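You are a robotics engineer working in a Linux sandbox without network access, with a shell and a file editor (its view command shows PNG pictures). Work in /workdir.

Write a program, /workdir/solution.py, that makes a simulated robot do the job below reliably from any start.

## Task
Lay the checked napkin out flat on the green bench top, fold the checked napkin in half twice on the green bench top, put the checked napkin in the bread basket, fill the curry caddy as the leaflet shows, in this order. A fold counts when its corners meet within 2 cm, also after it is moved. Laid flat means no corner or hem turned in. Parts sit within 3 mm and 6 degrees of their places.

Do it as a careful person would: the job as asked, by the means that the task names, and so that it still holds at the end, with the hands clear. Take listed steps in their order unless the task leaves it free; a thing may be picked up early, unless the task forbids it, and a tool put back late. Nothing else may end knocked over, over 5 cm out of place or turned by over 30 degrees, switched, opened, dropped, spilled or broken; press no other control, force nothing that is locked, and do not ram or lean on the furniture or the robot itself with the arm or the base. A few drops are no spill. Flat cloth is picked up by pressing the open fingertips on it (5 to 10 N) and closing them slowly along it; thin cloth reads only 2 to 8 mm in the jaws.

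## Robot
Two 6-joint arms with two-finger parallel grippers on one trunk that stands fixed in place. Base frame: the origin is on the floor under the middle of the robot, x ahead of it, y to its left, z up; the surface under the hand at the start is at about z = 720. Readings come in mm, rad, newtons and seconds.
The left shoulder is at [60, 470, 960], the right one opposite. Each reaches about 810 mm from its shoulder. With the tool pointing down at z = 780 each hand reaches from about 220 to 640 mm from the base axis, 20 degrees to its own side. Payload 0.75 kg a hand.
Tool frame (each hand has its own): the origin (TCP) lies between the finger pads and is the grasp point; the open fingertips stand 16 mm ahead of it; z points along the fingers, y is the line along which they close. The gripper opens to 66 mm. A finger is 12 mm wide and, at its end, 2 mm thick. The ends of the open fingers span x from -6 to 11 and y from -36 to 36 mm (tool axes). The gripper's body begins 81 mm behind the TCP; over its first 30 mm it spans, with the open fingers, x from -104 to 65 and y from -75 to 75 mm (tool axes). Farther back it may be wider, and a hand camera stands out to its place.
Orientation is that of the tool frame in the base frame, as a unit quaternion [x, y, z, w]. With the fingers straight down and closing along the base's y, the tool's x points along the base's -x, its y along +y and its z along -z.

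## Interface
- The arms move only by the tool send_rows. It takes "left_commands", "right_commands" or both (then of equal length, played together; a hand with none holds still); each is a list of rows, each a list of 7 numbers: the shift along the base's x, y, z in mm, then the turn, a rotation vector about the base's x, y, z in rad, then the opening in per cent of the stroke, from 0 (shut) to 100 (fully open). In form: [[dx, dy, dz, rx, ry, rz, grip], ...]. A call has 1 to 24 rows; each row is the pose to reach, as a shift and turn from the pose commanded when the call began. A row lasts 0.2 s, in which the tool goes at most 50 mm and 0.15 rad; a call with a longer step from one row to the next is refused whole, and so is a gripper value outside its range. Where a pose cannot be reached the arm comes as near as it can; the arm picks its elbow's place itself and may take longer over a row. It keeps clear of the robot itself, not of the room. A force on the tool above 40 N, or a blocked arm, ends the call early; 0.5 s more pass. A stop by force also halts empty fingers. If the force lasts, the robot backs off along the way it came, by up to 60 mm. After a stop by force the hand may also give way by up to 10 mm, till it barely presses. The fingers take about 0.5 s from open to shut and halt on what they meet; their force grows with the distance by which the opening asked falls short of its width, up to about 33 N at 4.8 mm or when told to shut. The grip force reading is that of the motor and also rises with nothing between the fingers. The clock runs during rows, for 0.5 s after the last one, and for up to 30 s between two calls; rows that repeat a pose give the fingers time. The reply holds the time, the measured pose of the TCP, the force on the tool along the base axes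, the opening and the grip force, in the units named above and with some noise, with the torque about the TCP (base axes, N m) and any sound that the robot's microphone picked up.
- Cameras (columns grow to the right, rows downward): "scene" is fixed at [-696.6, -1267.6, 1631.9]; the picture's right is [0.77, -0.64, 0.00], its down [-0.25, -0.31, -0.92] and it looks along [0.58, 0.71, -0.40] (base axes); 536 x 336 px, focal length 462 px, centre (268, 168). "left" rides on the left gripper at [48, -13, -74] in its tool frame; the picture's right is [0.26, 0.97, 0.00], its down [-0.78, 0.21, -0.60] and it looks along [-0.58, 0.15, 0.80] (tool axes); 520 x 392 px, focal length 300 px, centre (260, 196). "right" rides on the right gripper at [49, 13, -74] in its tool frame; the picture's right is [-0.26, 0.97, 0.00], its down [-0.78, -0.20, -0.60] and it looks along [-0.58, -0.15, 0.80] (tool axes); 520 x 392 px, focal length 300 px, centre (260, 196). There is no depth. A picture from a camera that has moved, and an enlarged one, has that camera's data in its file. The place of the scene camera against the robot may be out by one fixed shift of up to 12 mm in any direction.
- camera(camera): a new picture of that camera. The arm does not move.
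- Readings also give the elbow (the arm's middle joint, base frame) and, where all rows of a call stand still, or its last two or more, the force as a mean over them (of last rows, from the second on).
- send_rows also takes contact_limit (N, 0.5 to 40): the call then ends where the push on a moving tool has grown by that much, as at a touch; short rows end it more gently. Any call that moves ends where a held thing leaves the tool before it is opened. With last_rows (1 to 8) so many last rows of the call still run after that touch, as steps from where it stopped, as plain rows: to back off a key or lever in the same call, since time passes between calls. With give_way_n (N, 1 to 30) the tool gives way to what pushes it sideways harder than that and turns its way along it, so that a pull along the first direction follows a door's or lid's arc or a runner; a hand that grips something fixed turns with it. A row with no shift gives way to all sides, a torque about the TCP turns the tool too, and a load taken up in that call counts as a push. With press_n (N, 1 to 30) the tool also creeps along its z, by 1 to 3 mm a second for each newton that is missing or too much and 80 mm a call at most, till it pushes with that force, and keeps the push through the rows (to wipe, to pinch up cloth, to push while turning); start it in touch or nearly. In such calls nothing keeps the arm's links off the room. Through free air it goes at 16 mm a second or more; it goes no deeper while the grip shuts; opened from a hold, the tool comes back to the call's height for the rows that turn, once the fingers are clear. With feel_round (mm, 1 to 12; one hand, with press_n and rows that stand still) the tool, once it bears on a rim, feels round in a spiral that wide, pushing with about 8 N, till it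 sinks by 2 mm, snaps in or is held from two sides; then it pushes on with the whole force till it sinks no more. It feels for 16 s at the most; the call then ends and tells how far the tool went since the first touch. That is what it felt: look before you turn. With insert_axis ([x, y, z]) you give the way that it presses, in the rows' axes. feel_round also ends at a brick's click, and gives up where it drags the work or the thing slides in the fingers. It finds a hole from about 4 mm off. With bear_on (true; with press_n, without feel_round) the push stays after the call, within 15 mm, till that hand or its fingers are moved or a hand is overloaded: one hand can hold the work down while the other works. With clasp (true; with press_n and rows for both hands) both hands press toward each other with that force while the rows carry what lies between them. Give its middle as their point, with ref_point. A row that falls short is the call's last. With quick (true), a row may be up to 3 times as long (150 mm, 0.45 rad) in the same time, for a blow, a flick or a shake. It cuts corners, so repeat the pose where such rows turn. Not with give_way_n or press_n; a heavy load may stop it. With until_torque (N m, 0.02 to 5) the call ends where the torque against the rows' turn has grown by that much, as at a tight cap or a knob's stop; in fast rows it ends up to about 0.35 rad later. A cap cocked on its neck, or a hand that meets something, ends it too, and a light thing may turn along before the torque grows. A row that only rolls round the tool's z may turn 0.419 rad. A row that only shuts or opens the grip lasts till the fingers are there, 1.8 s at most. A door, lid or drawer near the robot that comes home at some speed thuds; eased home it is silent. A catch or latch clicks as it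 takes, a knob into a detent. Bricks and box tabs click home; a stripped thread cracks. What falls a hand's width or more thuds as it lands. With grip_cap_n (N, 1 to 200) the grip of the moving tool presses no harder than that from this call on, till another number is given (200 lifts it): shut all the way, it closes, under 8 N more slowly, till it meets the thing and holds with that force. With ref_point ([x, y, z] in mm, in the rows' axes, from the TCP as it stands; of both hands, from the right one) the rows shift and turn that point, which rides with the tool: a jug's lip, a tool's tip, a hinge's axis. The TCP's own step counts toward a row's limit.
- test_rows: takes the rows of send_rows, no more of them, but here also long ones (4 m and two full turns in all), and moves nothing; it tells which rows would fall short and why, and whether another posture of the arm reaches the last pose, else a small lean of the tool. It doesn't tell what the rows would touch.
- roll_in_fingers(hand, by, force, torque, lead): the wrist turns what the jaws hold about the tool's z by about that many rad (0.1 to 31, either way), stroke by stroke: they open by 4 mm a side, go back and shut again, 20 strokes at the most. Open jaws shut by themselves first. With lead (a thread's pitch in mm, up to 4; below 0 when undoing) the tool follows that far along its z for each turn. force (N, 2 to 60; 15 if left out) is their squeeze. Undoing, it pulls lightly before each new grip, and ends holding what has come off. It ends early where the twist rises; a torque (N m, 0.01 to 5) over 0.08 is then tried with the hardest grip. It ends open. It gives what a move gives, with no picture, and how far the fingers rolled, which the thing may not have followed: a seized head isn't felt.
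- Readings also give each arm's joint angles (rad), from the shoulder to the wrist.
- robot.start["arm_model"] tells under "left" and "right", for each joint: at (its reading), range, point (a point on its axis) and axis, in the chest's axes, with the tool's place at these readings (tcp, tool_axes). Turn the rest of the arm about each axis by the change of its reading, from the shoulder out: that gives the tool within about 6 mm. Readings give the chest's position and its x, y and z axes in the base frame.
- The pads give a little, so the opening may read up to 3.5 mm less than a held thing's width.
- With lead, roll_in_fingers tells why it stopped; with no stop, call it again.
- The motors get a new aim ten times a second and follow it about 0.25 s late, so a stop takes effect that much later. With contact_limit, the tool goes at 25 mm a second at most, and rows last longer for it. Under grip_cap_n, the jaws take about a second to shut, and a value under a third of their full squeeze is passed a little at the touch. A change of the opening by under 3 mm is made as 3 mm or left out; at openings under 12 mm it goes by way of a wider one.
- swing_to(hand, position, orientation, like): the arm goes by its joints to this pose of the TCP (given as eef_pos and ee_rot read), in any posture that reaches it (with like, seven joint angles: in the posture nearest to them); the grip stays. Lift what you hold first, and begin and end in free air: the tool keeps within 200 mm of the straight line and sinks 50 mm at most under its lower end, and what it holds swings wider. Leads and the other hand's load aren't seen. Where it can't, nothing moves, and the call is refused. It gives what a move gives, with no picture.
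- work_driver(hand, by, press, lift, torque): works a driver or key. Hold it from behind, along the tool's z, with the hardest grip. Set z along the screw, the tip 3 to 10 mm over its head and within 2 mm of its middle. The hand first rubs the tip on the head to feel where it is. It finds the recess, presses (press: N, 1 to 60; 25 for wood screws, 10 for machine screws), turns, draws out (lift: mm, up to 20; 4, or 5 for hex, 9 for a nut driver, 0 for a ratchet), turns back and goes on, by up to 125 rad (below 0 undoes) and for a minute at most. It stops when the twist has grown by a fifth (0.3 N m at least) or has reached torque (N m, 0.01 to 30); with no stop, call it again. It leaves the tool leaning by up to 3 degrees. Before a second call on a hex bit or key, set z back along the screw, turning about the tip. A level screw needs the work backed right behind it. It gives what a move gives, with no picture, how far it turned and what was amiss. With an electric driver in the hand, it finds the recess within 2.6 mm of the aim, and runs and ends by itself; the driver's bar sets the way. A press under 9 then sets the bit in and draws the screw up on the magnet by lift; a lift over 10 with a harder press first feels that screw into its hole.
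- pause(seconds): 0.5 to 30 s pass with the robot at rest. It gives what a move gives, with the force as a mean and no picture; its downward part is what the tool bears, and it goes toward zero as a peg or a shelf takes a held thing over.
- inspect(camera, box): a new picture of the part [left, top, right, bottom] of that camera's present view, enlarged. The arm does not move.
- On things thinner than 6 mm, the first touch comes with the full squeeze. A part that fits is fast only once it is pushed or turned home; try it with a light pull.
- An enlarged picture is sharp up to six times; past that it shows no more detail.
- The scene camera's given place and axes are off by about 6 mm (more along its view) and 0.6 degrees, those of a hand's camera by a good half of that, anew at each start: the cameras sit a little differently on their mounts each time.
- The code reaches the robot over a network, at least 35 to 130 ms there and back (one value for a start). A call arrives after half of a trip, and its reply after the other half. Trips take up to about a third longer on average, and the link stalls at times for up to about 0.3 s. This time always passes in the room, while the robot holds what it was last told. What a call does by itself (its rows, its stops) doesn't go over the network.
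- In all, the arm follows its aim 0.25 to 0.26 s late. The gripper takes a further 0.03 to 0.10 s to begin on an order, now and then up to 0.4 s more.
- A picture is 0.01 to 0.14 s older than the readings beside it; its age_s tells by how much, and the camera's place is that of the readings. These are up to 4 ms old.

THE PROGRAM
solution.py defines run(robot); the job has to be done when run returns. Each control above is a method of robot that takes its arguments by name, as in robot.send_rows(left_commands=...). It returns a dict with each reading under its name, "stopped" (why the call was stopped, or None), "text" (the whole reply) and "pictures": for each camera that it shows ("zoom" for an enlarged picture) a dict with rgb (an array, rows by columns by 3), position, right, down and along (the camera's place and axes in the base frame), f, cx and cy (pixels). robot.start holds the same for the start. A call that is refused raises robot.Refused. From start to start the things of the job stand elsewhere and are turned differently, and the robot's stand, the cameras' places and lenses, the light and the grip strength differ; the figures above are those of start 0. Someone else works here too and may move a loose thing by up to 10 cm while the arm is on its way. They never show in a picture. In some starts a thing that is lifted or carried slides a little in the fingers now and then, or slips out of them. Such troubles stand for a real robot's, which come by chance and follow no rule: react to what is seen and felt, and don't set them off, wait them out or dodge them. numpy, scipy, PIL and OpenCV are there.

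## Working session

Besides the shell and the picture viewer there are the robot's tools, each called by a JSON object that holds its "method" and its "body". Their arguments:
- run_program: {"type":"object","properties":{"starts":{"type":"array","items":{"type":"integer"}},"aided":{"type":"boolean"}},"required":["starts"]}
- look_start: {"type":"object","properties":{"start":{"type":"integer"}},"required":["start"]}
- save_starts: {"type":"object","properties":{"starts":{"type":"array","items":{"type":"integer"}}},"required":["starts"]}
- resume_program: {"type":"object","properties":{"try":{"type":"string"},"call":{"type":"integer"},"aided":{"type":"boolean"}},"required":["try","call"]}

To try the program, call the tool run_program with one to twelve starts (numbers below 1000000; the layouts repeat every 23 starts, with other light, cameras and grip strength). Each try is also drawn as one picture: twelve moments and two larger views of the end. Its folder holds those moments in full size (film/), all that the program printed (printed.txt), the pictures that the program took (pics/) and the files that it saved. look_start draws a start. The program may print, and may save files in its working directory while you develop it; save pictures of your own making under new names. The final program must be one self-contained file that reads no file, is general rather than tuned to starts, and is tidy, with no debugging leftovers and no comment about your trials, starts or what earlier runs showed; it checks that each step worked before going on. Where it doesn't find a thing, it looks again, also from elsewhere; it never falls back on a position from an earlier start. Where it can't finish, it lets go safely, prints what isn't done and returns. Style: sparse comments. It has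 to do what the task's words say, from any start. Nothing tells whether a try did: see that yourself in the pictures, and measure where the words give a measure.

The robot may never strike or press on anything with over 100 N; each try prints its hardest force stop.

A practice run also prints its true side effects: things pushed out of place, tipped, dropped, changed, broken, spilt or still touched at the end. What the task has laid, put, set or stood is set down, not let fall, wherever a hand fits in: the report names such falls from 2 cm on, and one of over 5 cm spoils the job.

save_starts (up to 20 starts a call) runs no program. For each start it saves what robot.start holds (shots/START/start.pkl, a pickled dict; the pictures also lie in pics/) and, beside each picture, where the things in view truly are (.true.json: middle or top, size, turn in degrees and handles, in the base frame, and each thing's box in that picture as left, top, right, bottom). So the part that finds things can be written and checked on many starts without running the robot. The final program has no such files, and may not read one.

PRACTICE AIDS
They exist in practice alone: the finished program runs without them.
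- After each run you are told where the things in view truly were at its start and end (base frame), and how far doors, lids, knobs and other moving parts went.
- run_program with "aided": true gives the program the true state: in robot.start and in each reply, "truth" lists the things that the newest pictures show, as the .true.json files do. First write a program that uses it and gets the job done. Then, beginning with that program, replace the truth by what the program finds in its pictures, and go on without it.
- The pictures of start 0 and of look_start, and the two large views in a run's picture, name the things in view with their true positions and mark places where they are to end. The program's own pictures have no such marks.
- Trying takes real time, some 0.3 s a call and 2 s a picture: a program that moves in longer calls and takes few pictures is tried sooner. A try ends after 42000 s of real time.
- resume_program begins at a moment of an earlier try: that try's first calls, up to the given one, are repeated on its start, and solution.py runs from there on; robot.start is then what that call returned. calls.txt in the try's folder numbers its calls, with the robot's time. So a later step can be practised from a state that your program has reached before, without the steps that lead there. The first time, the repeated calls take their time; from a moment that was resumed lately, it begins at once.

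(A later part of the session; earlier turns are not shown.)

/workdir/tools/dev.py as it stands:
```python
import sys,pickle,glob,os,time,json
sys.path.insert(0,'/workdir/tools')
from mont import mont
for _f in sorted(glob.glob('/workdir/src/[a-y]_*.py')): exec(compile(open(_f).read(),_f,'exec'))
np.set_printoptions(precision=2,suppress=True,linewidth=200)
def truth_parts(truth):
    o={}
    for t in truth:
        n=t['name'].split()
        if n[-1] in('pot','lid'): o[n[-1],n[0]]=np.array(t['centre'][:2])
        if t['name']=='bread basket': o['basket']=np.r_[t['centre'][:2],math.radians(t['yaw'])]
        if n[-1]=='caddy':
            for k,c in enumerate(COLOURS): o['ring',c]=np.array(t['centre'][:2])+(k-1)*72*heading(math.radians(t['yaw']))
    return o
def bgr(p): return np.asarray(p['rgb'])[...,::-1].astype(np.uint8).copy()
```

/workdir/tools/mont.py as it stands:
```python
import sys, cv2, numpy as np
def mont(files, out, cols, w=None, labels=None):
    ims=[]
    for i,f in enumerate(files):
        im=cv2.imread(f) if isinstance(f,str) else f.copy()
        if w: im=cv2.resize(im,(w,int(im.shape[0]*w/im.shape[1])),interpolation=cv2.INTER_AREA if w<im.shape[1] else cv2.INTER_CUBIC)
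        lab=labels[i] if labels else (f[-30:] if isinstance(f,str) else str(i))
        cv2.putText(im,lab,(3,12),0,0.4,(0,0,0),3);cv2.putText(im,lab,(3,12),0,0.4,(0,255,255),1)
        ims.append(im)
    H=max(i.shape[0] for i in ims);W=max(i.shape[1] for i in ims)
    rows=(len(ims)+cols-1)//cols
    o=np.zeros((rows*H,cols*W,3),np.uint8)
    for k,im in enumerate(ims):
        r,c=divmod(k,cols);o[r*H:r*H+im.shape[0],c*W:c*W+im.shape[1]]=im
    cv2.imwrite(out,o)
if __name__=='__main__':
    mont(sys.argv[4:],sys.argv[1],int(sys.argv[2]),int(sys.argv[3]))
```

```bash
cd /workdir && cat exp/common.py exp/lib5.py exp/e6.py
```

```text
import sys, os, pickle, time
START = int(os.getcwd().split('start')[-1].split('_')[0]) if 'start' in os.getcwd() else -1
class Tee:
    def __init__(s): s.f=open('log.txt','w')
    def write(s,x): s.f.write(x); s.f.flush()
    def flush(s): pass
np.set_printoptions(precision=1,suppress=True,linewidth=200)
class Spy:
    def __init__(s,robot): s.r=robot; s.start=robot.start; s.Refused=robot.Refused; s.log=[]; s.n=0; s.tag=''; s.truth=robot.start.get('truth'); s.t=robot.start.get('time_s',0)
    def __getattr__(s,name):
        def call(**k):
            r=getattr(s.r,name)(**k); s.n+=1
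            s.t=r.get('time_s',s.t)
            if r.get('truth'): s.truth=r['truth']
            for p in (r.get('pictures') or {}).values():
                p=dict(p); p.update(cam=k.get('camera'),truth=r.get('truth'),tag=s.tag,n=s.n,t=s.t); s.log.append(p)
            if name=='send_rows':
                extra=[l for l in r['text'].split('\n') if not l.startswith(('time_s','left_','right_','chest','left joints','right joints','stops so far','head pan'))]
                if extra: print('   call',s.n,'t=%.1f'%s.t,extra)
            return r
        return call
    def dump(s): pickle.dump(s.log,open('log.pkl','wb'))
def begin(robot):
    sys.stdout=Tee()
    g=Rig(Spy(robot))
    cal=pickle.load(open('/workdir/cal006.pkl','rb'))
    if START in cal:
        for h in HANDS: g.arms[h].x=cal[START][h]
    return g
SCENE={}
def nap(g,tag='',c=(420,50,830),r=290,quiet=False):
    g.robot.tag=tag
    if not SCENE: SCENE.update(g.robot.start['pictures']['scene'] if 'scene' in g.robot.start.get('pictures',{}) else g.robot.camera(camera='scene')['pictures']['scene'])
    p=SCENE
    X=vec(*c)-p['position']; z=X@p['along']; u=p['cx']+p['f']*(X@p['right'])/z; v=p['cy']+p['f']*(X@p['down'])/z; k=p['f']*r/z
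    g.robot.inspect(camera='scene',box=[int(x) for x in (max(0,u-k*1.5),max(0,v-k),min(536,u+k*1.5),min(336,v+k))])
    for t in g.robot.truth:
        if 'own_corners' in t:
            C=np.array(t['own_corners'],float)
            print('NAP',tag,'call',g.robot.n,'t=%.0f'%g.robot.t,(C-vec(0,0,720)).astype(int).tolist(),t['lies_open'],t['top_z']-720, 'sides',np.linalg.norm(C-np.roll(C,-1,0),axis=1).round()); return C
def show(g,tag='',goal=None,hands=HANDS):
    for h in hands:
        p,r=g.pose(h)
        print(' ',tag,h[0],p-vec(0,0,720),'' if goal is None else 'err %s'%(p-goal[h]),'F',g.read.get(h+'_mean force',g.read[h+'_force']),'open',g.opening(h),g.read[h+'_grasp_force'])
def snap(g,tag,hands=HANDS):
    g.robot.tag=tag
    return [g.look(h) for h in hands]
def can(h,tip,r): return reachable(h,tip-TIP*r[:,2],r)
def truth_things(g):
    L=pickle.load(open(f'/workdir/runs/006_start{START}/log.pkl','rb')); T={}
    for p in L:
        for t in p['truth'] or []: T[t['name']]=t
    return T
def best_centre(g):
    P=[]
    for k,t in truth_things(g).items():
        if 'centre' not in t: continue
        c=np.array(t['centre'][:2])
        if k[-3:] in('pot','lid'): P+=list(c+25*TURN[::4])
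        elif k[-3:] in('ket','ddy'):
            hx,hy=(112,112) if k[-3:]=='ket' else (110,38)
            for u in np.linspace(-1,1,12):
                for d in ((u*hx,hy),(u*hx,-hy),(hx,u*hy),(-hx,u*hy)): P.append(c+rz(math.radians(t['yaw']))[:2,:2]@d)
    P=np.array(P)
    return max(((x,y) for x in range(410,470,10) for y in range(-40,130,5)),key=lambda c:min(25,box_distance(P,vec(*c,0),150).min())-0.02*abs(c[1]-30)-0.02*(c[0]-410))
def pose_for(h,xy,ridge,extra=0.0,flip=False):
    yaw=bearing(h,xy)+wrap(ridge-bearing(h,xy),math.pi)
    for lean in np.arange(extra,0.8,0.05):
        r=tool(yaw+math.pi*flip,lean,yaw)
        if can(h,above(xy),r) and can(h,above(xy,70),r): return r
def fix(h,tip,yaw):
    for lean in np.arange(0,0.9,0.04):
        r=tool(yaw,lean,bearing(h,tip))
        if can(h,tip,r): return tip,r
    print('cannot reach',h,tip); return tip,r
def yaw_of(r): return angle(r[:,1])-math.pi/2
def pinch(g,spots,width=38,press=6,tag='pinch',rows=5):
    hs=list(spots)
    g.move({h:[(above(xy,90),r,width),(above(xy,45),r),(above(xy,22),r)] for h,(xy,r) in spots.items()})
    g.move({h:[(above(xy,8),r)]*2 for h,(xy,r) in spots.items()})
    show(g,tag+' low',{h:above(spots[h][0],8) for h in hs},hs)
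    g.set_grip({h:width for h in hs},6,press_n=press)
    show(g,tag+' touch',{h:above(spots[h][0],0) for h in hs},hs); snap(g,tag+' touch',hs)
    R=[[0.]*6+[x/.66] for x in np.linspace(width,14,rows+1)[1:]]+[[0.]*7]
    g.send({h:R for h in hs},press_n=press)
    for h in hs: g.way[h]=np.sign(g.arms[h].reading_for(above(spots[h][0]),spots[h][1])-g.arms[h].reading_for(above(spots[h][0],10),spots[h][1]))*vec(0,1,1,0,1,0)
    show(g,tag+' shut',{h:above(spots[h][0],0) for h in hs},hs)
    g.move({h:[(above(xy,30),r)] for h,(xy,r) in spots.items()},step=15)
    show(g,tag+' up',None,hs); snap(g,tag+' up',hs)
    return all(g.opening(h)>0.8 for h in hs)
def overview(g,c,tag):
    g.move({'left':[(vec(280,250,1000),tool(-0.3)),(vec(265,183,1244)-vec(3,8,15),tool(-.09,.31,-1.93),66)],'right':[(vec(330,-150,950),tool(0.5)),(vec(300,-300,1000),tool(0.5),66)]})
    return snap(g,tag,['left'])[0]

def run(robot):
    g=begin(robot)
    try: body(g)
    except Exception:
        import traceback; traceback.print_exc(file=sys.stdout); print('EXCEPTION',file=sys.stderr)
    g.robot.dump()
X0,Y0=150,-300
GX,GY=np.meshgrid(np.arange(X0,720,2.),np.arange(Y0,380,2.),indexing='ij'); GRID=np.dstack([GX,GY])
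def cloth_map(v,height):
    m=(sample(v.mask('napkin'),v.pixels(GRID,height))>0.5).astype(np.uint8)
    m=cv2.morphologyEx(cv2.morphologyEx(m,cv2.MORPH_OPEN,np.ones((2,2),np.uint8)),cv2.MORPH_CLOSE,np.ones((4,4),np.uint8))
    red=sample(v.mask('red'),v.pixels(GRID,height))>0.5
    n,lab=cv2.connectedComponents(m)
    return ndimage.binary_fill_holes(lab==max(range(1,n),key=lambda i:(red&(lab==i)).sum()))
def pair_pose(mid,t,gap,z,leans,tilt=0.0):
    turn=rot(np.r_[t,0]*-tilt)
    return {h:(above(mid-SIDE[h]*t*gap/2,z),turn@tool(angle(SIDE[h]*t),leans[h])) for h in HANDS}
def leans_for(pl,pr):
    t=unit(pl-pr); gap=norm(pl-pr); mid=(pl+pr)/2; L={}
    for h in HANDS:
        ok=[l for l in sorted(np.arange(-0.3,0.56,0.05),key=abs) if all(can_reach(h,*pair_pose(mid,t,gap,z,{k:l for k in HANDS})[h]) for z in (0,70))]
        if not ok: return None
        L[h]=ok[0]
    while hands_apart(*pair_pose(mid,t,gap,0,L).values())<22:
        h=min(L,key=L.get); L[h]+=0.05
        if L[h]>0.56: return None
    return L
def tilted(mid,t,gap,z,leans,tilt=0.0):
    out={}
    for h in HANDS:
        for d in sorted(np.arange(-0.8,0.81,0.05),key=lambda d:abs(d-tilt)):
            out[h]=pair_pose(mid,t,gap,z,leans,d)[h]
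            if can_reach(h,*out[h]): break
        else: print('cannot reach',h,out[h][0]); out[h]=pair_pose(mid,t,gap,z,leans,0.5)[h]
    return out
def both(g,poses,**k): return g.move({h:[p[h] for p in poses] for h in HANDS},**k)
def pinch2(g,pl,pr,L,width,tag,press=6):
    t=unit(pl-pr); gap=norm(pl-pr); mid=(pl+pr)/2
    print(tag,'pinch',pl,pr,'gap %.0f'%gap,{h:round(l,2) for h,l in L.items()})
    P=lambda z,extra=0:{h:(*p,width) for h,p in pair_pose(mid,t,gap+extra,z,L).items()}
    g.move({h:[(*fix(h,P(170,120)[h][0],yaw_of(P(0)[h][1])),width)] for h in HANDS})
    both(g,[P(70),P(30)]); both(g,[P(10),P(10)])
    g.set_grip({h:width for h in HANDS},6,press_n=press,insert_axis=[0,0,-1])
    show(g,tag+' touch',{h:P(0)[h][0] for h in HANDS}); snap(g,tag+' touch')
    R=[[0.]*6+[x/.66] for x in np.linspace(width,14,5)[1:]]+[[0.]*7]
    g.send({h:R for h in HANDS},press_n=press,insert_axis=[0,0,-1])
    g.move({h:[pair_pose(mid,t,gap,45,L)[h]] for h in HANDS},step=20)
    show(g,tag+' up'); snap(g,tag+' up')
    if all(g.opening(h)>0.8 for h in HANDS): return True
    g.move({h:[(*pair_pose(mid,t,gap,20,L)[h],0),(*pair_pose(mid,t,gap,20,L)[h],35),(*pair_pose(mid,t,gap,100,L)[h],35)] for h in HANDS},step=20)
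    return False
def now(g):
    pl,pr=g.pose('left')[0],g.pose('right')[0]; return norm(pl-pr)
def stretch(g,mid,t,z,L,most):
    for _ in range(4):
        gap=now(g)
        both(g,[tilted(mid,t,gap+10,z,L)])
        if now(g)<gap+5: break
        gap=now(g)
        both(g,[tilted(mid,t,most,z,L)],step=5,contact_limit=5); show(g,'stretch from %.0f to %.0f'%(gap,now(g)))
        if now(g)>most-5 or g.read['stopped']: break
    return now(g)-6
def lay2(g,end,t,gap,L,length,tag,n=None,tilt=0.2,wide=30):
    n=-perp(t) if n is None else n; sg=n@-perp(t)
    P=lambda d,z,k:tilted(end-n*d,t,gap,z,L,tilt*k*sg)
    both(g,[P(length*1.15+20,length+15,0)],step=25); nap(g,tag+' before lay')
    both(g,[P(length*0.58+20,length/2,0.5),P(35,25,1),P(0,9,1)],step=25)
    show(g,tag+' laid',{h:p[0] for h,p in P(0,9,1).items()}); nap(g,tag+' laid'); snap(g,tag+' laid')
    g.set_grip({h:wide for h in HANDS},2)
    both(g,[P(0,80,1)],step=25); snap(g,tag+' released')
def top(g,tag):
    g.move({'left':[(vec(400,280,1000),tool(-0.5)),(vec(275,190,1190),tool(-.09,.31,-1.93),66)],'right':[(vec(370,-150,900),tool(0.9)),(vec(300,-300,950),tool(0.7),66)]})
    v=snap(g,tag,['left'])[0]; u=v.pixels(vec(420,40)).astype(int)
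    g.look('left',[int(x) for x in (max(0,u[0]-160),max(0,u[1]-120),u[0]+160,max(0,u[1]-120)+241)])
    return v,nap(g,tag)

def variant(n):
    import fcntl
    if 'mock' in os.getcwd(): return int(os.environ.get('V',0))
    with open('/workdir/exp/counter','r+') as f:
        fcntl.flock(f,fcntl.LOCK_EX); v=int(f.read() or 0); f.seek(0); f.write(str(v+1)); f.truncate()
    print('variant',v%n,time.ctime()); return v%n
def touch(g,hs,press,rows=5):
    g.set_grip({h:g.grip[h] for h in hs},rows,press_n=press,insert_axis=[0,0,-1])
    for h in hs:
        p,r=g.pose(h); g.way[h]=np.where(vec(0,1,1,0,1,0)>0,np.sign(g.arms[h].reading_for(p,r)-g.arms[h].reading_for(p+5*UP,r)),g.way[h])
def pinch3(g,spots,width,tag,press=5,lift=40):
    hs=list(spots)
    g.move({h:[(above(xy,110),r,width)] for h,(xy,r) in spots.items()})
    g.move({h:[(above(xy,50),r),(above(xy,22),r),(above(xy,9),r)] for h,(xy,r) in spots.items()})
    touch(g,hs,press); show(g,tag+' touch',{h:above(spots[h][0]) for h in hs},hs); snap(g,tag+' touch',hs)
    for _ in range(3):
        w=min(g.opening(h) for h in hs)
        R=[[0,0,-.2*(i%2==0),0,0,0,x/.66] for i,x in enumerate(list(np.arange(w-4,13,-4))+[0,0,0,0])]
        if g.send({h:R for h in hs},press_n=press,insert_axis=[0,0,-1]): break
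    g.move({h:[(above(xy,lift),r,0)] for h,(xy,r) in spots.items()},step=20) if not g.grip.update({h:0 for h in hs}) else 0
    show(g,tag+' up',None,hs); snap(g,tag+' up',hs)
    return all(g.opening(h)>0.8 for h in hs)
def unpinch(g,n,width,tag,press=2,hs=HANDS):
    if press: touch(g,hs,press,4)
    show(g,tag+' down',None,hs); snap(g,tag+' down',hs)
    R=[[*(n*x/2),0,0,0,0,x/.66] for x in list(np.linspace(14,width,4))+[width]]
    g.send({h:R for h in hs},**(dict(press_n=press,insert_axis=[0,0,-1]) if press else {})); snap(g,tag+' open',hs)
    g.move({h:[(g.pose(h)[0]+UP*80,g.pose(h)[1])] for h in hs},step=25); snap(g,tag+' released',hs)
def drag(g,a,b,shift):
    L=leans_for(a,b); t=unit(a-b); P=lambda m,z:{h:(*p,30) for h,p in pair_pose(m,t,norm(a-b),z,L).items()}; m=(a+b)/2
    both(g,[P(m,120)]); both(g,[P(m,40),P(m,9)]); touch(g,HANDS,3)
    g.send({h:[[*(shift*k/4),0,0,0,0,30/.66] for k in (1,2,3,4)] for h in HANDS},press_n=3,insert_axis=[0,0,-1])
    both(g,[P(m+shift,70)]); return nap(g,'dragged')
def body(g):
    V=variant(4); Y=vec(0,1); X=vec(1,0)
    g.move({'left':[(vec(400,250,1000),tool(-0.8))],'right':[(vec(380,-130,900),tool(1.2))]})
    C=drag(g,vec(440,150),vec(440,-80),vec(42,6))[:,:2]
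    near=sorted(sorted(C,key=lambda c:c[0])[:2],key=lambda c:-c[1]); far=sorted(sorted(C,key=lambda c:c[0])[2:],key=lambda c:-c[1])
    t=unit(near[0]-near[1]); n=-perp(t); d,w,side=24,30,32
    if V in (0,1):
        a,b=near[0]-t*side+n*d,near[1]+t*side+n*d; L=leans_for(a,b); gap=norm(a-b); m=(a+b)/2
        if not pinch3(g,{h:(p[0][:2],p[1]) for h,p in pair_pose(m,t,gap,0,L).items()},w,'p'): return
        if V==0:
            e=(far[0]+far[1])/2-n*(d+w/2+6)
            both(g,[tilted(m+(e-m)*k,t,gap,z,L) for k,z in ((.25,85),(.5,120),(.75,85),(.95,30),(1,12))],step=22); nap(g,'held')
            snap(g,'down'); g.set_grip({h:30 for h in HANDS}); snap(g,'open'); nap(g,'open')
            both(g,[tilted(e+n*35,t,gap,14,L),tilted(e+n*35,t,gap,80,L)],step=15); snap(g,'released')
        else:
            c=vec(0,m[1])
            both(g,[tilted(c+X*320,Y,gap,200,L),tilted(c+X*340,Y,gap,305,L),tilted(c+X*300,Y,gap,300,L)],step=28); nap(g,'hang')
            both(g,[tilted(c+X*500,Y,gap,140,L),tilted(c+X*470,Y,gap,125,L)],step=22); C=nap(g,'half'); snap(g,'half')
            f=sorted(sorted(C,key=lambda c:c[2])[:2],key=lambda c:-c[1]); t=unit((f[0]-f[1])[:2]); n=perp(t); e=(f[0]+f[1])[:2]/2-n*(d+w/2)
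            both(g,[tilted(e-n*60,t,gap,85,L,-.1),tilted(e-n*12,t,gap,32,L,-.2),tilted(e,t,gap,10,L,-.1)],step=20); nap(g,'held')
            unpinch(g,n,w,'z')
    if V==2:
        m=C.mean(0); gap=250; a,b=m+t*gap/2,m-t*gap/2; L=leans_for(a,b)
        if not pinch3(g,{h:(p[0][:2],p[1]) for h,p in pair_pose(m,t,gap,0,L).items()},30,'p'): return
        both(g,[tilted(m,t,gap,120,L),tilted(m+n*100,t,gap,175,L)],step=22); nap(g,'hang')
        both(g,[tilted(m+n*60,t,gap,135,L,.3),tilted(m,t,gap,115,L,.4)],step=18); nap(g,'swept')
        both(g,[tilted(m-n*60,t,gap,60,L,.4),tilted(m-n*115,t,gap,14,L,.4)],step=20); nap(g,'held')
        snap(g,'down'); g.set_grip({h:20 for h in HANDS}); snap(g,'open')
        g.move({h:[(g.pose(h)[0]+vec(-20,0,60),g.pose(h)[1])] for h in HANDS},step=20); snap(g,'released')
    if V==3:
        S={};E={}
        for h,c,f in zip(HANDS,near,far):
            i=unit(n+SIDE[h]*t); j=unit(-n+SIDE[h]*t); S[h]=(c+31*i,angle(i)); E[h]=(f+31*j,angle(i)+SIDE[h]*math.pi/2)
        if not pinch3(g,{h:(S[h][0],tool(S[h][1])) for h in HANDS},30,'p'): return
        g.move({h:[fix(h,above(S[h][0]+(E[h][0]-S[h][0])*k,z),S[h][1]+(E[h][1]-S[h][1])*min(1,k*1.2)) for k,z in ((.25,90),(.5,130),(.75,90),(.95,30),(1,12))] for h in HANDS},step=22); nap(g,'held')
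        snap(g,'down'); g.set_grip({h:30 for h in HANDS}); snap(g,'open')
        g.move({h:[(g.pose(h)[0]+vec(0,0,70),g.pose(h)[1])] for h in HANDS},step=20); snap(g,'released')
    top(g,'fold1')
```

```bash
cd /workdir && cat src/b_view.py && cat tools/sh.py tools/mock.py build.sh
```

```text
# ---------------------------------------------------------------- calibration

def nominal_mount(h):
    s = SIDE[h]
    right = unit(vec(-0.2558 * s, 0.9667, 0))
    along = vec(-0.5769, -0.1526 * s, 0.8025)
    along = unit(along - (along @ right) * right)
    return vec(48.5, 12.8 * s, -73.5), np.column_stack([right, np.cross(along, right), along])


class Arm:
    """How one arm and its camera truly lie against the motors' readings."""
    # joint zeros, give under weight, camera shift, camera turn
    SPREAD = vec(.012, .012, .015, .04, .04, .05, .001, .0015, .015, .015, 2.5, 2.5, 2.5, .008, .008, .008)

    def __init__(self, h):
        self.h = h
        self.x = np.zeros(16)
        self.mount = nominal_mount(h)

    def true(self, q, load=None):
        load = weight_torques(self.h, q) if load is None else load
        c = chain(self.h, q + self.x[:6] + np.r_[0, self.x[6:10], 0] * load)
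        return c[2], c[5]

    def lens(self):
        return self.mount[0] + self.x[10:13], self.mount[1] @ rot(self.x[13:])

    def reading_for(self, tip, r):
        """The joint readings at which the fingertips truly stand at this pose."""
        q = ik(self.h, tip - TIP * r[:, 2], r)
        return q - self.x[:6] - np.r_[0, self.x[6:10], 0] * weight_torques(self.h, q)


# ---------------------------------------------------------------- pictures

def sample(img, uv, outside=0.0):
    uv = np.asarray(uv, np.float32)
    flat = uv.reshape(-1, 1, 2) if uv.ndim != 3 else uv
    out = cv2.remap(img.astype(np.float32), flat, None, cv2.INTER_LINEAR, borderValue=(outside,) * 4)
    return out.reshape(uv.shape[:-1] + img.shape[2:])


class View:
    """A hand camera's picture, with its colours taken against the bench's."""

    def __init__(self, arm, pic, tint=None):
        self.arm = arm
        self.f, self.c = pic["f"], vec(pic["cx"], pic["cy"])
        r = np.column_stack([pic["right"], pic["down"], pic["along"]]) @ arm.mount[1].T
        self.q = ik(arm.h, np.asarray(pic["position"], float) - r @ arm.mount[0], r)
        self.load = weight_torques(arm.h, self.q)
        self.rgb = cv2.GaussianBlur(np.asarray(pic["rgb"], np.float32), (0, 0), 0.7)
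        log = np.log(self.rgb + 8)
        a, b = log[..., 0] - log[..., 1], log[..., 2] - log[..., 1]
        green = (a < -0.03) & (a > -0.35) & (b < -0.05) & (b > -0.35) & (self.rgb[..., 1] > 45)
        if tint is not None:
            green &= np.hypot(a - tint[0], b - tint[1]) < 0.09
        if green.sum() > 3000 or tint is None:
            tint = [float(np.median(v[green])) if green.any() else v0
                    for v, v0 in ((a, -0.15), (b, -0.18), (self.rgb[..., 1], 110.0))]
        self.tint = tint
        self.a, self.b = a - tint[0], b - tint[1]
        self.light = self.rgb[..., 1] / tint[2]
        dark = (self.rgb.max(2) < 0.6 * tint[2]) & (abs(self.a - 0.17) < 0.13) & (self.b > 0.02)
        dark = cv2.morphologyEx(dark.astype(np.uint8), cv2.MORPH_OPEN, np.ones((5, 5), np.uint8))
        count, label, stats, _ = cv2.connectedComponentsWithStats(dark)
        self.dark = ((stats[:, 4] > 1200) & (np.arange(count) > 0))[label]
        self.free = 1.0 - cv2.dilate(self.dark.astype(np.float32), np.ones((7, 7), np.uint8))
        self.place()

    def place(self):
        (p, r), (shift, turn) = self.arm.true(self.q, self.load), self.arm.lens()
        self.p, self.r = p + r @ shift, r @ turn

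    def project(self, points):
        c = (np.asarray(points, float) - self.p) @ self.r
        return np.where(c[..., 2:] > 5, c[..., :2] / np.maximum(c[..., 2:], 5) * self.f + self.c, -1e4)

    def rays(self, uv):
        n = (np.asarray(uv, float) - self.c) / self.f
        return np.concatenate([n, np.ones_like(n[..., :1])], -1) @ self.r.T

    def onto(self, uv, height=0.0):
        d = self.rays(uv)
        return (self.p + d * (BENCH + height - self.p[2]) / np.minimum(d[..., 2:], -0.02))[..., :2]

    def pixels(self, xy, height=0.0):
        xy = np.asarray(xy, float)
        return self.project(np.concatenate([xy, np.full_like(xy[..., :1], BENCH + height)], -1))

    def mask(self, kind):
        a, b = self.a, self.b
        if kind == "bench":
            return (np.hypot(a - 0.01, b) < 0.1) & ~self.dark
        if kind == "red":
            return (a > 0.6) & (b > -0.6)
        if kind == "yellow":
            return (b < -0.48) & (a > 0.22) & (a < 0.65)
        if kind == "green":
            return (a < -0.1) | ((b < -0.18) & (a < 0.16))
        if kind == "wood":
            return (abs(a - 0.42) < 0.16) & (b < -0.12) & (b > -0.55)
        if kind == "grey":
            return (abs(a - 0.2) < 0.12) & (b > 0.0) & ~self.dark
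        return (a > 0.15) & (b > -0.07) & ~self.dark

    def vivid(self, colour):
        """How bright and pure a part's colour is, with the bench near zero."""
        red, green, blue = np.moveaxis(self.rgb * np.exp([-self.tint[0], 0, -self.tint[1]]) / self.tint[2], 2, 0)
        return {"red": red - green, "yellow": green - blue, "green": green - red}[colour]


# ---------------------------------------------------------------- pots, lids and rings

COLOURS = ("yellow", "red", "green")
# radius and height of the circle that is measured
ROUND = {"lid": (25.0, 8.5), "ring": (26.8, 24.0), "pot": (22.3, 42.0)}
TURN = np.array([heading(a) for a in np.linspace(0, 2 * math.pi, 48, endpoint=False)])


def fit_circle(points, centre, radius, slack=1.0):
    x = np.r_[centre, radius]
    for _ in range(8):
        d = points - x[:2]
        dist = np.linalg.norm(d, axis=1)
        miss = dist - x[2]
        w = 1 / (1 + (miss / slack) ** 2)
        jac = np.c_[d / dist[:, None], np.ones(len(d))]
        hold = np.diag([1e-3, 1e-3, 0.3])
        x += np.linalg.solve(jac.T @ (jac * w[:, None]) + hold, jac.T @ (w * miss) + hold @ vec(0, 0, radius - x[2]))
    return x[:2], x[2], abs(np.linalg.norm(points - x[:2], axis=1) - x[2])


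def fit_round(view, kind, colour, xy, height=None, reach=7.0):
    """Centre, radius and share of the outline found, for a rim or a lid near xy."""
    radius = ROUND[kind][0]
    height = ROUND[kind][1] if height is None else height
    vivid = view.vivid(colour)
    grain = max(0.5, norm(above(xy, height) - view.p) / view.f)
    half = max(2.0, 1.6 * grain)

    def response(centres, radii):
        def ring(r):
            uv = view.pixels(centres[:, None] + TURN[None] * np.reshape(r, (-1, 1, 1)), height)
            return sample(vivid, uv), sample(view.free, uv) > 0.99
        (inner, ok1), (outer, ok2) = ring(radii - half), ring(radii + half)
        if kind == "lid":
            return inner - outer, ok1 & ok2
        return ring(radii)[0] - (inner + outer) / 2, ok1 & ok2

    steps = np.arange(-reach, reach + 0.1, 1.0)
    grid = np.array([(i, j, k) for i in steps for j in steps for k in (-0.07, 0, 0.07)])
    value, ok = response(xy + grid[:, :2], radius * (1 + grid[:, 2]))
    best = grid[np.argmax((np.clip(value, -0.05, 0.2) * ok).sum(1))]
    xy, found = xy + best[:2], radius * (1 + best[2])
    share = 0.0
    for span in (2.5, 1.5):
        radii = found + np.linspace(-1, 1, 21) * max(span, 1.3 * grain)
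        value, ok = response(xy[None], radii)
        weight = np.maximum(value - 0.6 * value.max(0), 0)
        peak = value.argmax(0)
        good = ok.all(0) & (value.max(0) > 0.025) & (peak > 0) & (peak < 20)
        if good.sum() < 14:
            return None
        at = (weight * radii[:, None]).sum(0)[good] / weight.sum(0)[good]
        xy, found, miss = fit_circle(xy + TURN[good] * at[:, None], xy, radius, 0.5 * grain)
        share = (miss < 0.4 + 0.5 * grain).sum() / len(TURN)
    return xy, found, share


def share_of(view, kind, xy, radius, height):
    uv = view.pixels(xy + TURN * radius, height)
    free = sample(view.free, uv) > 0.99
    return float(sample(view.mask(kind), uv)[free].mean()) if free.sum() > 8 else 0.0


def looks_like(view, kind, colour, xy, scale=1.0):
    radius, height = ROUND[kind]
    if kind == "ring":
        hole = max(share_of(view, "wood", xy, 6, z) for z in (12, 24))
        return hole * min(1.0, 4 * share_of(view, "bench", xy, 56 * scale, 8))
    around = min(1.0, 2 * share_of(view, "bench", xy, 40 * scale, height / 2))
    if kind == "lid":
        knob = max(share_of(view, "grey", xy, 3, z) for z in (20, 24))
        return around * knob * share_of(view, colour, xy, 20 * scale, height)
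    return around * min(share_of(view, colour, xy, r * scale, height) for r in (3, 10, 22))


def find_parts(view):
    """The pots, lids and rings in a picture: {(kind, colour): (xy, quality)}."""
    found = {}
    for colour in COLOURS:
        blobs = cv2.morphologyEx(view.mask(colour).astype(np.uint8), cv2.MORPH_CLOSE, np.ones((3, 3), np.uint8))
        for outline in cv2.findContours(blobs, cv2.RETR_EXTERNAL, cv2.CHAIN_APPROX_NONE)[0]:
            if len(outline) < 30:
                continue
            for kind, (radius, height) in ROUND.items():
                pts = view.onto(cv2.convexHull(outline)[:, 0], height)
                centre, size = cv2.minEnclosingCircle(pts.astype(np.float32))
                out = np.array(centre) - view.p[:2]
                if not 19 < size < 75 or norm(out) > 2.2 * (view.p[2] - BENCH):
                    continue
                guess = centre + unit(out) * max(0.0, size - radius - 2) * (kind != "lid")
                fit = fit_round(view, kind, colour, guess)
                if fit is None or abs(fit[1] / radius - 1) > 0.17 or fit[2] < 0.45:
                    continue
                like = looks_like(view, kind, colour, fit[0], fit[1] / radius)
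                if like > 0.5:
                    if like * fit[2] > found.get((kind, colour), (0, 0))[1]:
                        found[kind, colour] = fit[0], like * fit[2], fit[1]
                    break
    return found


# ---------------------------------------------------------------- fingers and basket

def finger_marks(h, views):
    """Each open finger's tip and a point far back on its inner edge, in the left camera's pixels."""
    dark = (np.mean([v.dark for v in views], 0) > 0.6).astype(np.uint8)
    dark = dark if h == "left" else np.ascontiguousarray(dark[:, ::-1])
    outline = np.vstack(cv2.findContours(dark, cv2.RETR_LIST, cv2.CHAIN_APPROX_NONE)[0])[:, 0].astype(float)

    def edge(a, b):
        a, d = vec(*a), unit(vec(*b) - a)
        length = norm(vec(*b) - a)
        along = (outline - a) @ d
        pts = outline[(along > 0) & (along < length) & (abs((outline - a) @ perp(d)) < 26)]
        if len(pts) < 40:
            return None
        for limit in (8, 3, 1.5):
            line = cv2.fitLine(pts.astype(np.float32), cv2.DIST_L1, 0, 0.01, 0.01).ravel().astype(float)
            pts = pts[abs((pts - line[2:]) @ perp(line[:2])) < limit]
        return line[2:], line[:2]

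    marks = []
    for inner, top in ((((135, 165), (30, 370)), ((10, 118), (120, 110))),
                       (((358, 230), (385, 380)), ((395, 178), (505, 235)))):
        inner, top = edge(*inner), edge(*top)
        if inner is None or top is None:
            return None
        t = np.linalg.solve(np.column_stack([inner[1], -top[1]]), top[0] - inner[0])[0]
        marks += [inner[0] + t * inner[1], inner[0] + inner[1] * (370 - inner[0][1]) / inner[1][1]]
    return np.array(marks)


BASKET, BASKET_FOOT, BASKET_TOP, BASKET_ROUND = 229.8, 215.5, 29.5, 23.0


def box_distance(xy, pose, half, corner=0.0):
    """Signed distance of points from a rectangle with rounded corners at pose (x, y, yaw)."""
    d = abs((np.asarray(xy) - pose[:2]) @ rz(pose[2])[:2, :2]) - (np.asarray(half) - corner)
    return np.linalg.norm(np.maximum(d, 0), axis=-1) + np.minimum(d.max(-1), 0) - corner


def basket_edge(view):
    """Pixels where the wicker meets the bench."""
    wicker = (view.a > 0.22) & (view.a < 0.65) & (view.b < -0.12) & (view.b > -0.9)
    wicker = cv2.morphologyEx(wicker.astype(np.uint8), cv2.MORPH_OPEN, np.ones((3, 3), np.uint8))
    bench = cv2.blur(view.mask("bench").astype(np.float32), (9, 9))
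    edge = []
    for outline in cv2.findContours(wicker, cv2.RETR_EXTERNAL, cv2.CHAIN_APPROX_NONE)[0]:
        uv = outline[:, 0].astype(float)
        xy = view.onto(uv, BASKET_TOP)
        mid = xy.mean(0)
        if cv2.contourArea(xy.astype(np.float32)) < 6000 or mid[1] > 50 or not 200 < mid[0] < 800:
            continue
        inside = (uv > 2).all(1) & (uv < vec(*wicker.shape[::-1]) - 3).all(1)
        steep = np.linalg.norm(xy - view.p[:2], axis=1) < 1.2 * (view.p[2] - BENCH)
        edge.append(uv[(sample(bench, uv) > 0.15) & (sample(view.free, uv) > 0.99) & inside & steep])
    return np.vstack(edge + [np.zeros((0, 2))])


def off_basket(view, uv, pose):
    """How far these pixels lie outside the basket's outline, in mm."""
    return np.minimum(box_distance(view.onto(uv, BASKET_TOP), pose, BASKET / 2, BASKET_ROUND),
                      box_distance(view.onto(uv, 2.0), pose, BASKET_FOOT / 2, BASKET_ROUND))


def fit_basket(edges):
    """The basket's pose from (view, edge pixels) pairs, or None where they do not fix it."""
    edges = [(v, uv[::1 + len(uv) // 60]) for v, uv in edges if len(uv) > 40]
    if not edges:
        return None
    mid = np.vstack([v.onto(uv, BASKET_TOP) for v, uv in edges]).mean(0)
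    fits = [least_squares(lambda pose: np.concatenate([off_basket(v, uv, pose) for v, uv in edges]), [*(mid + shift), yaw],
                          loss="soft_l1", f_scale=3, x_scale=[100, 100, 1], max_nfev=15)
            for yaw in (0, 0.5, 1.05) for shift in (vec(0, -10), vec(50, -60), vec(-50, -60))]
    best = min(fits, key=lambda f: f.cost)
    firm = np.linalg.eigvalsh(best.jac[:, :2].T @ best.jac[:, :2])[0] > 0.5
    return best.x if firm and np.median(abs(best.fun)) < 15 else None


# ---------------------------------------------------------------- fitting the arms to what they see

RING_PITCH = 72.0
FINGER_MARKS = np.array([[3.95, -33, 30.83], [-4.97, -33, -53.49], [2.83, 33, 34.65], [-14.16, 33, -42.42]])


def off_fingers(arm, marks):
    flip = vec(1, -SIDE[arm.h], 1)
    shift, turn = arm.lens()
    c = (FINGER_MARKS * flip - shift) @ turn
    uv = c[:, :2] / c[:, 2:] * 300.2 * flip[1::-1] + vec(260, 196)
    across = [perp(unit(marks[i + 1] - marks[i])) for i in (0, 2)]
    return np.r_[uv[0] - marks[0], uv[2] - marks[2], (uv[1] - marks[1]) @ across[0], (uv[3] - marks[3]) @ across[1]]


def calibrate(arms, views, anchor=None):
    """Fits both arms, the parts and the basket to the pictures. Returns the parts' places and the basket's pose."""
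    seen = [(v, key, v.pixels(xy, ROUND[key[0]][1]), xy, good)
            for v in views for key, (xy, good, _) in find_parts(v).items()]
    places = {}
    for key in {s[1] for s in seen}:
        mine = [s for s in seen if s[1] == key]
        places[key] = max(mine, key=lambda s: sum(t[4] / (1 + (norm(s[3] - t[3]) / 25) ** 2) for t in mine))[3]
    seen = [s for s in seen if norm(s[3] - places[s[1]]) < 25 + 0.15 * norm(above(s[3]) - s[0].p)]
    keys = sorted(places)
    edges = [(v, uv[::1 + len(uv) // 24]) for v in views for uv in [basket_edge(v)] if len(uv) > 60]
    basket = fit_basket([(v, basket_edge(v)) for v in views])
    marks = {h: finger_marks(h, [v for v in views if v.arm is arms[h]]) for h in HANDS}
    rings = [keys.index(("ring", c)) for c in COLOURS if ("ring", c) in places]
    groups = [(v, [keys.index(s[1]) for s in seen if s[0] is v], np.array([s[2] for s in seen if s[0] is v])) for v in views]
    heights = vec(*[BENCH + ROUND[k[0]][1] for k in keys])

    def residual(x):
        out = [x[:32]]
        for i, h in enumerate(HANDS):
            arms[h].x = x[16 * i:16 * i + 16] * Arm.SPREAD
            if marks[h] is not None:
                out.append(off_fingers(arms[h], marks[h]) / 1.5)
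        points = np.c_[x[35:].reshape(-1, 2), heights]
        for v, index, uv in groups:
            v.place()
            if index:
                out.append(soften((v.project(points[index]) - uv).ravel() / 0.5))
        if basket is not None:
            out += [soften(off_basket(v, uv, x[32:35] * vec(1, 1, 0.01)) / 2.5) for v, uv in edges]
        if len(rings) == 3:
            out.append(soften((vec(*[norm(points[rings[1]] - points[i]) for i in rings[::2]]) - RING_PITCH) / 0.3))
        if anchor:
            out += [(points[i, :2] - anchor[k]) / 0.4 for i, k in enumerate(keys) if k in anchor]
            out.append((x[32:34] - anchor['basket'][:2]) / 0.4)
        return np.concatenate(out)

    def soften(e):
        return np.sign(e) * scale * np.sqrt(np.log1p((e / scale) ** 2))

    x = np.r_[np.concatenate([arms[h].x / Arm.SPREAD for h in HANDS]),
              np.zeros(3) if basket is None else basket * vec(1, 1, 100), np.ravel([places[k] for k in keys])]
    for scale in (30.0, 6.0, 2.0):
        x = least_squares(residual, x, method="lm", max_nfev=4 * len(x)).x
    calibrate.res = residual(x)
    return dict(zip(keys, x[35:].reshape(-1, 2))), None if basket is None else x[32:35] * vec(1, 1, 0.01)
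# sh.py run 'starts' 'regex on "cam tag"' cols w
import sys,re; sys.path.insert(0,'/workdir/tools')
from dev import *
ims=[];lab=[]
for s in sys.argv[2].split(','):
    d=glob.glob(f'/workdir/runs/{sys.argv[1]}_*start{s}')+glob.glob(f'/workdir/runs/{sys.argv[1]}_*start{s}_*')
    for p in pickle.load(open(d[0]+'/log.pkl','rb')):
        name=f"{p['cam']} {p['tag']}"
        if re.search(sys.argv[3],name):
            ims.append(cv2.resize(bgr(p),(520,392)) if p['cam']!='scene' else bgr(p)); lab.append(f"{s} {name} #{p['n']}")
print(len(ims)); mont(ims,'/workdir/view/a.png',int(sys.argv[4]),int(sys.argv[5]),lab)
# dry run of solution.py against a kinematic stand-in (catches crashes, refusals, unreachable rows)
import sys,os,runpy,copy
sys.path.insert(0,'/workdir/tools')
from dev import *
S=int(sys.argv[1]); d=f'/tmp/mock_start{S}'; os.makedirs(d,exist_ok=True); os.chdir(d)
L=pickle.load(open(f'/workdir/runs/006_start{S}/log.pkl','rb')); cal=pickle.load(open('/workdir/cal006.pkl','rb'))[S]
arms={h:Arm(h) for h in HANDS}
for h in HANDS: arms[h].x=cal[h]
srcs=[(View(arms[p['cam']],p),p) for p in L if p['cam']!='scene' and p['f']<301]
class Robot:
    class Refused(Exception): pass
    def __init__(s):
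        s.start=pickle.load(open(f'/workdir/shots/{S}/start.pkl','rb'))
        s.truth=copy.deepcopy(L[-1]['truth']); T={}
        for p in L:
            for t in p['truth'] or []: T[t['name']]=copy.deepcopy(t)
        s.truth=list(T.values()); s.start['truth']=s.truth
        s.cmd={h:(np.array(s.start[h+'_eef_pos'],float),tool(0)) for h in HANDS}; s.g={h:66. for h in HANDS}; s.t=0; s.shut=0
        if os.environ.get('FLAT'):
            for t in s.truth:
                if 'own_corners' in t: t['own_corners']=[[590,-128,721],[269,-121,721],[270,207,721],[584,189,721]]
    def reply(s,text=''):
        r=dict(time_s=s.t,stopped=None,text=text,truth=s.truth,pictures={})
        for h in HANDS:
            r.update({h+'_eef_pos':list(s.cmd[h][0]),h+'_ee_rot':list(Rotation.from_matrix(s.cmd[h][1]).as_quat()),h+'_force':[0,0,0],h+'_mean force':[0,0,0],h+'_moment':[0,0,0],h+'_opening':max(2.,s.g[h]),h+'_grasp_force':33.})
        return r
    def send_rows(s,**k):
        for h in HANDS:
            rows=k.get(h+'_commands')
            if rows is None: continue
            R=np.array(rows,float); assert 1<=len(R)<=24 and R.shape[1]==7 and np.isfinite(R).all()
            D=np.diff(np.vstack([np.zeros(6),R[:,:6]]),axis=0); m=3 if k.get('quick') else 1
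            assert np.linalg.norm(D[:,:3],axis=1).max()<=50*m and np.linalg.norm(D[:,3:],axis=1).max()<=.15*m+.002 and R[:,6].min()>=0 and R[:,6].max()<=100,R
            p0,r0=s.cmd[h]
            for row in R:
                p,r=p0+row[:3],rot(row[3:6])@r0
                if not reachable(h,p,r,0.33): print('MOCK near limit',h,p,ik(h,p,r),file=sys.stderr)
            if k.get('press_n'): p=p.copy(); p[2]=736
            if R[-1,6]>20 and s.g[h]<1:
                for t in s.truth:
                    if 'own_corners' in t: t['own_corners']=[[280,200,721],[280,-100,721],[580,-100,721],[580,200,721]]
            s.cmd[h]=p,r; s.g[h]=R[-1,6]*.66; n=len(R)
        s.t+=n*.2+.5
        return s.reply()
    def pause(s,seconds): s.t+=seconds; return s.reply()
    def camera(s,camera): return s.inspect(camera,None)
    def inspect(s,camera,box):
        if camera=='scene': return dict(pictures={'scene':s.start['pictures']['scene']},truth=s.truth,stopped=None,text='')
        h=camera; p,r=s.cmd[h]; m=arms[h].mount; c=r@m[1]
        z=1 if box is None else 520/(box[2]-box[0]); b=box or [0,0]
        pic=dict(position=p+r@m[0],right=c[:,0],down=c[:,1],along=c[:,2],f=300.2*z,cx=(260-b[0])*z,cy=(196-b[1])*z,rgb=np.zeros((392,520,3),np.uint8))
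        v=View(arms[h],pic); uv=np.dstack(np.meshgrid(np.arange(520.),np.arange(392.))); xy=v.onto(uv,8)
        w,q=min(srcs,key=lambda a:norm(a[0].p-v.p)+600*norm(a[0].r[:,2]-v.r[:,2]) if norm(a[0].p-v.p)<30 else 1000+norm(a[0].onto(vec(260,150))-xy[150,260])-a[0].p[2]*.7+900)
        pic['rgb']=np.asarray(q['rgb']) if norm(w.p-v.p)<25 and box is None else sample(np.asarray(q['rgb']),w.pixels(xy,8)).astype(np.uint8)
        return dict(pictures={h if box is None else 'zoom':pic},truth=s.truth,stopped=None,text='')
r=Robot(); runpy.run_path('/workdir/solution.py')['run'](r); print('mock time',r.t,file=sys.stderr)
#!/bin/bash
# build.sh [exp file]: no argument = final program
cd /workdir
if [ -z "$1" ]; then cat src/[a-z]_*.py > solution.py; else cat src/[a-y]_*.py exp/common.py exp/lib5.py exp/$1.py > solution.py; fi
python3 -m py_compile solution.py && wc -l solution.py
```

```bash
cd /workdir && for r in 010 011 012 013; do echo == $r; cat runs/${r}_start8/log.txt | cut -c1-200; done; python3 - <<'E'
import pickle
for r in ('010','011','012','013'):
    L=pickle.load(open(f'runs/{r}_start8/log.pkl','rb'))
    print(r,[(p['cam'],p['tag']) for p in L])
E
```

```text
== 010
variant 0 Tue Dec 29 07:05:05 2026
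NAP dragged call 8 t=60 [[572, -135, 6], [261, -122, 1], [259, 207, 1], [577, 185, 19]] 0.95 19.0 sides [311. 329. 319. 320.]
  p touch l [282.7 176.3   4.5] err [-0.5  1.1  4.5] F [-1.52, 1.82, 5.06] open 30.2 0.1
  p touch r [288.6 -90.8   2.9] err [ 3.7 -1.   2.9] F [-0.26, -0.34, 2.2] open 29.7 0.0
   call 15 t=70.4 ['stopped in row 2 (left hand): the held thing left the tool; the commanded pose is now the measured one']
  p up l [279.2 177.7  35.8]  F [-0.7, 0.5, -1.3] open 0.0 25.1
  p up r [280.8 -95.2  32.8]  F [1.0, 0.5, -0.5] open 0.0 26.1
== 011
variant 1 Tue Dec 29 07:08:48 2026
NAP dragged call 8 t=59 [[565, -138, 6], [262, -122, 1], [260, 208, 1], [579, 181, 19]] 0.94 19.0 sides [303. 330. 321. 320.]
  p touch l [284.3 177.3   4.5] err [0.1 1.1 4.5] F [-1.36, 1.85, 5.08] open 30.2 0.1
  p touch r [289.6 -91.9   2.7] err [ 3.8 -2.1  2.7] F [-0.82, -0.95, 2.71] open 29.7 0.0
  p up l [280.9 178.1  35.4]  F [1.2, -2.3, -1.5] open 0.0 25.1
  p up r [282.9 -94.8  32.1]  F [1.7, 1.4, -2.9] open 1.4 33.5
== 012
variant 2 Tue Dec 29 07:15:53 2026
NAP dragged call 8 t=59 [[570, -136, 6], [261, -121, 1], [260, 209, 1], [579, 184, 19]] 0.94 19.0 sides [309. 330. 320. 320.]
  p touch l [416.7 159.1   4.9] err [-0.4  0.1  4.9] F [-2.18, 1.7, 4.55] open 30.4 0.5
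  p touch r [423.4 -95.4   3.3] err [ 5.5 -4.4  3.3] F [-0.23, -0.15, 1.44] open 29.7 0.0
  p up l [411.6 166.1  28.5]  F [-0.6, 0.7, -3.8] open 7.8 27.2
  p up r [407.9 -94.9  27.3]  F [0.2, -0.6, -3.0] open 0.0 26.1
== 013
variant 3 Tue Dec 29 07:20:06 2026
NAP dragged call 8 t=59 [[570, -136, 6], [261, -122, 1], [259, 208, 1], [578, 184, 19]] 0.95 19.0 sides [309. 330. 320. 320.]
  p touch l [280.7 186.6   4.7] err [-0.3  0.4  4.7] F [-1.86, 2.08, 5.91] open 30.2 0.1
  p touch r [ 284.8 -102.5    2.8] err [ 2.  -2.6  2.8] F [-1.2, -1.05, 2.37] open 29.7 0.0
  p up l [276.4 188.6  34.7]  F [0.9, -2.0, -1.6] open 1.8 32.3
  p up r [ 278.  -106.9   32.3]  F [0.7, -0.1, -2.8] open 0.0 26.3
010 [('scene', 'dragged'), ('scene', 'dragged'), ('left', 'p touch'), ('right', 'p touch'), ('left', 'p up'), ('right', 'p up')]
011 [('scene', 'dragged'), ('scene', 'dragged'), ('left', 'p touch'), ('right', 'p touch'), ('left', 'p up'), ('right', 'p up')]
012 [('scene', 'dragged'), ('scene', 'dragged'), ('left', 'p touch'), ('right', 'p touch'), ('left', 'p up'), ('right', 'p up')]
013 [('scene', 'dragged'), ('scene', 'dragged'), ('left', 'p touch'), ('right', 'p touch'), ('left', 'p up'), ('right', 'p up')]
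```

```bash
cd /workdir && python3 - <<'E'
import sys; sys.path.insert(0,'tools')
from dev import *
ims=[];lab=[]
for r in ('010','012','013'):
    for p in pickle.load(open(f'runs/{r}_start8/log.pkl','rb')):
        if p['cam']!='scene': ims.append(cv2.resize(bgr(p),(520,392))); lab.append(f"{r} {p['cam']} {p['tag']}")
mont(ims,'/workdir/view/a.png',4,400,lab)
E
grep -E "touch|up |shut" runs/009_start8/log.txt | cut -c1-150
```

```text
  A0 touch l [535.2 179.6   5.7] err [ 3.2 -0.4  5.7] F [-5.92, 3.2, 5.95] open 30.8 0.1
  A0 touch r [388.9  80.5   7.5] err [2.9 2.5 7.5] F [-3.61, -5.92, 5.73] open 30.9 0.3
  A0 up l [527.1 184.5  29.4]  F [6.9, -3.7, -1.4] open 1.7 32.6
  A0 up r [377.   71.1  23.8]  F [4.8, 7.4, -3.1] open 2.0 33.2
  F1 touch l [389.3 144.5   5.3] err [ 3.8 -1.2  5.3] F [-3.34, 2.68, 6.8] open 37.4 0.2
  F1 touch r [388.2 -81.    2.9] err [0.2 3.3 2.9] F [-3.61, -4.07, 6.05] open 37.0 0.0
  F1 up l [378.1 145.5  35.9]  F [3.0, -6.0, -2.8] open 1.8 32.8
  F1 up r [385.  -86.8  33.9]  F [3.8, 7.1, -1.7] open 1.7 32.5
  F2 touch l [359.2  47.4   4.1] err [-0.1 -0.3  4.1] F [-2.28, 3.55, 7.52] open 44.0 0.6
  F2 shut l [360.   45.2   4.2] err [ 0.8 -2.6  4.2] F [-0.91, 2.47, 7.32] open 1.7 32.9
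  F2 up l [354.2  52.4  17.2]  F [3.0, -5.3, -2.7] open 1.7 33.4
```

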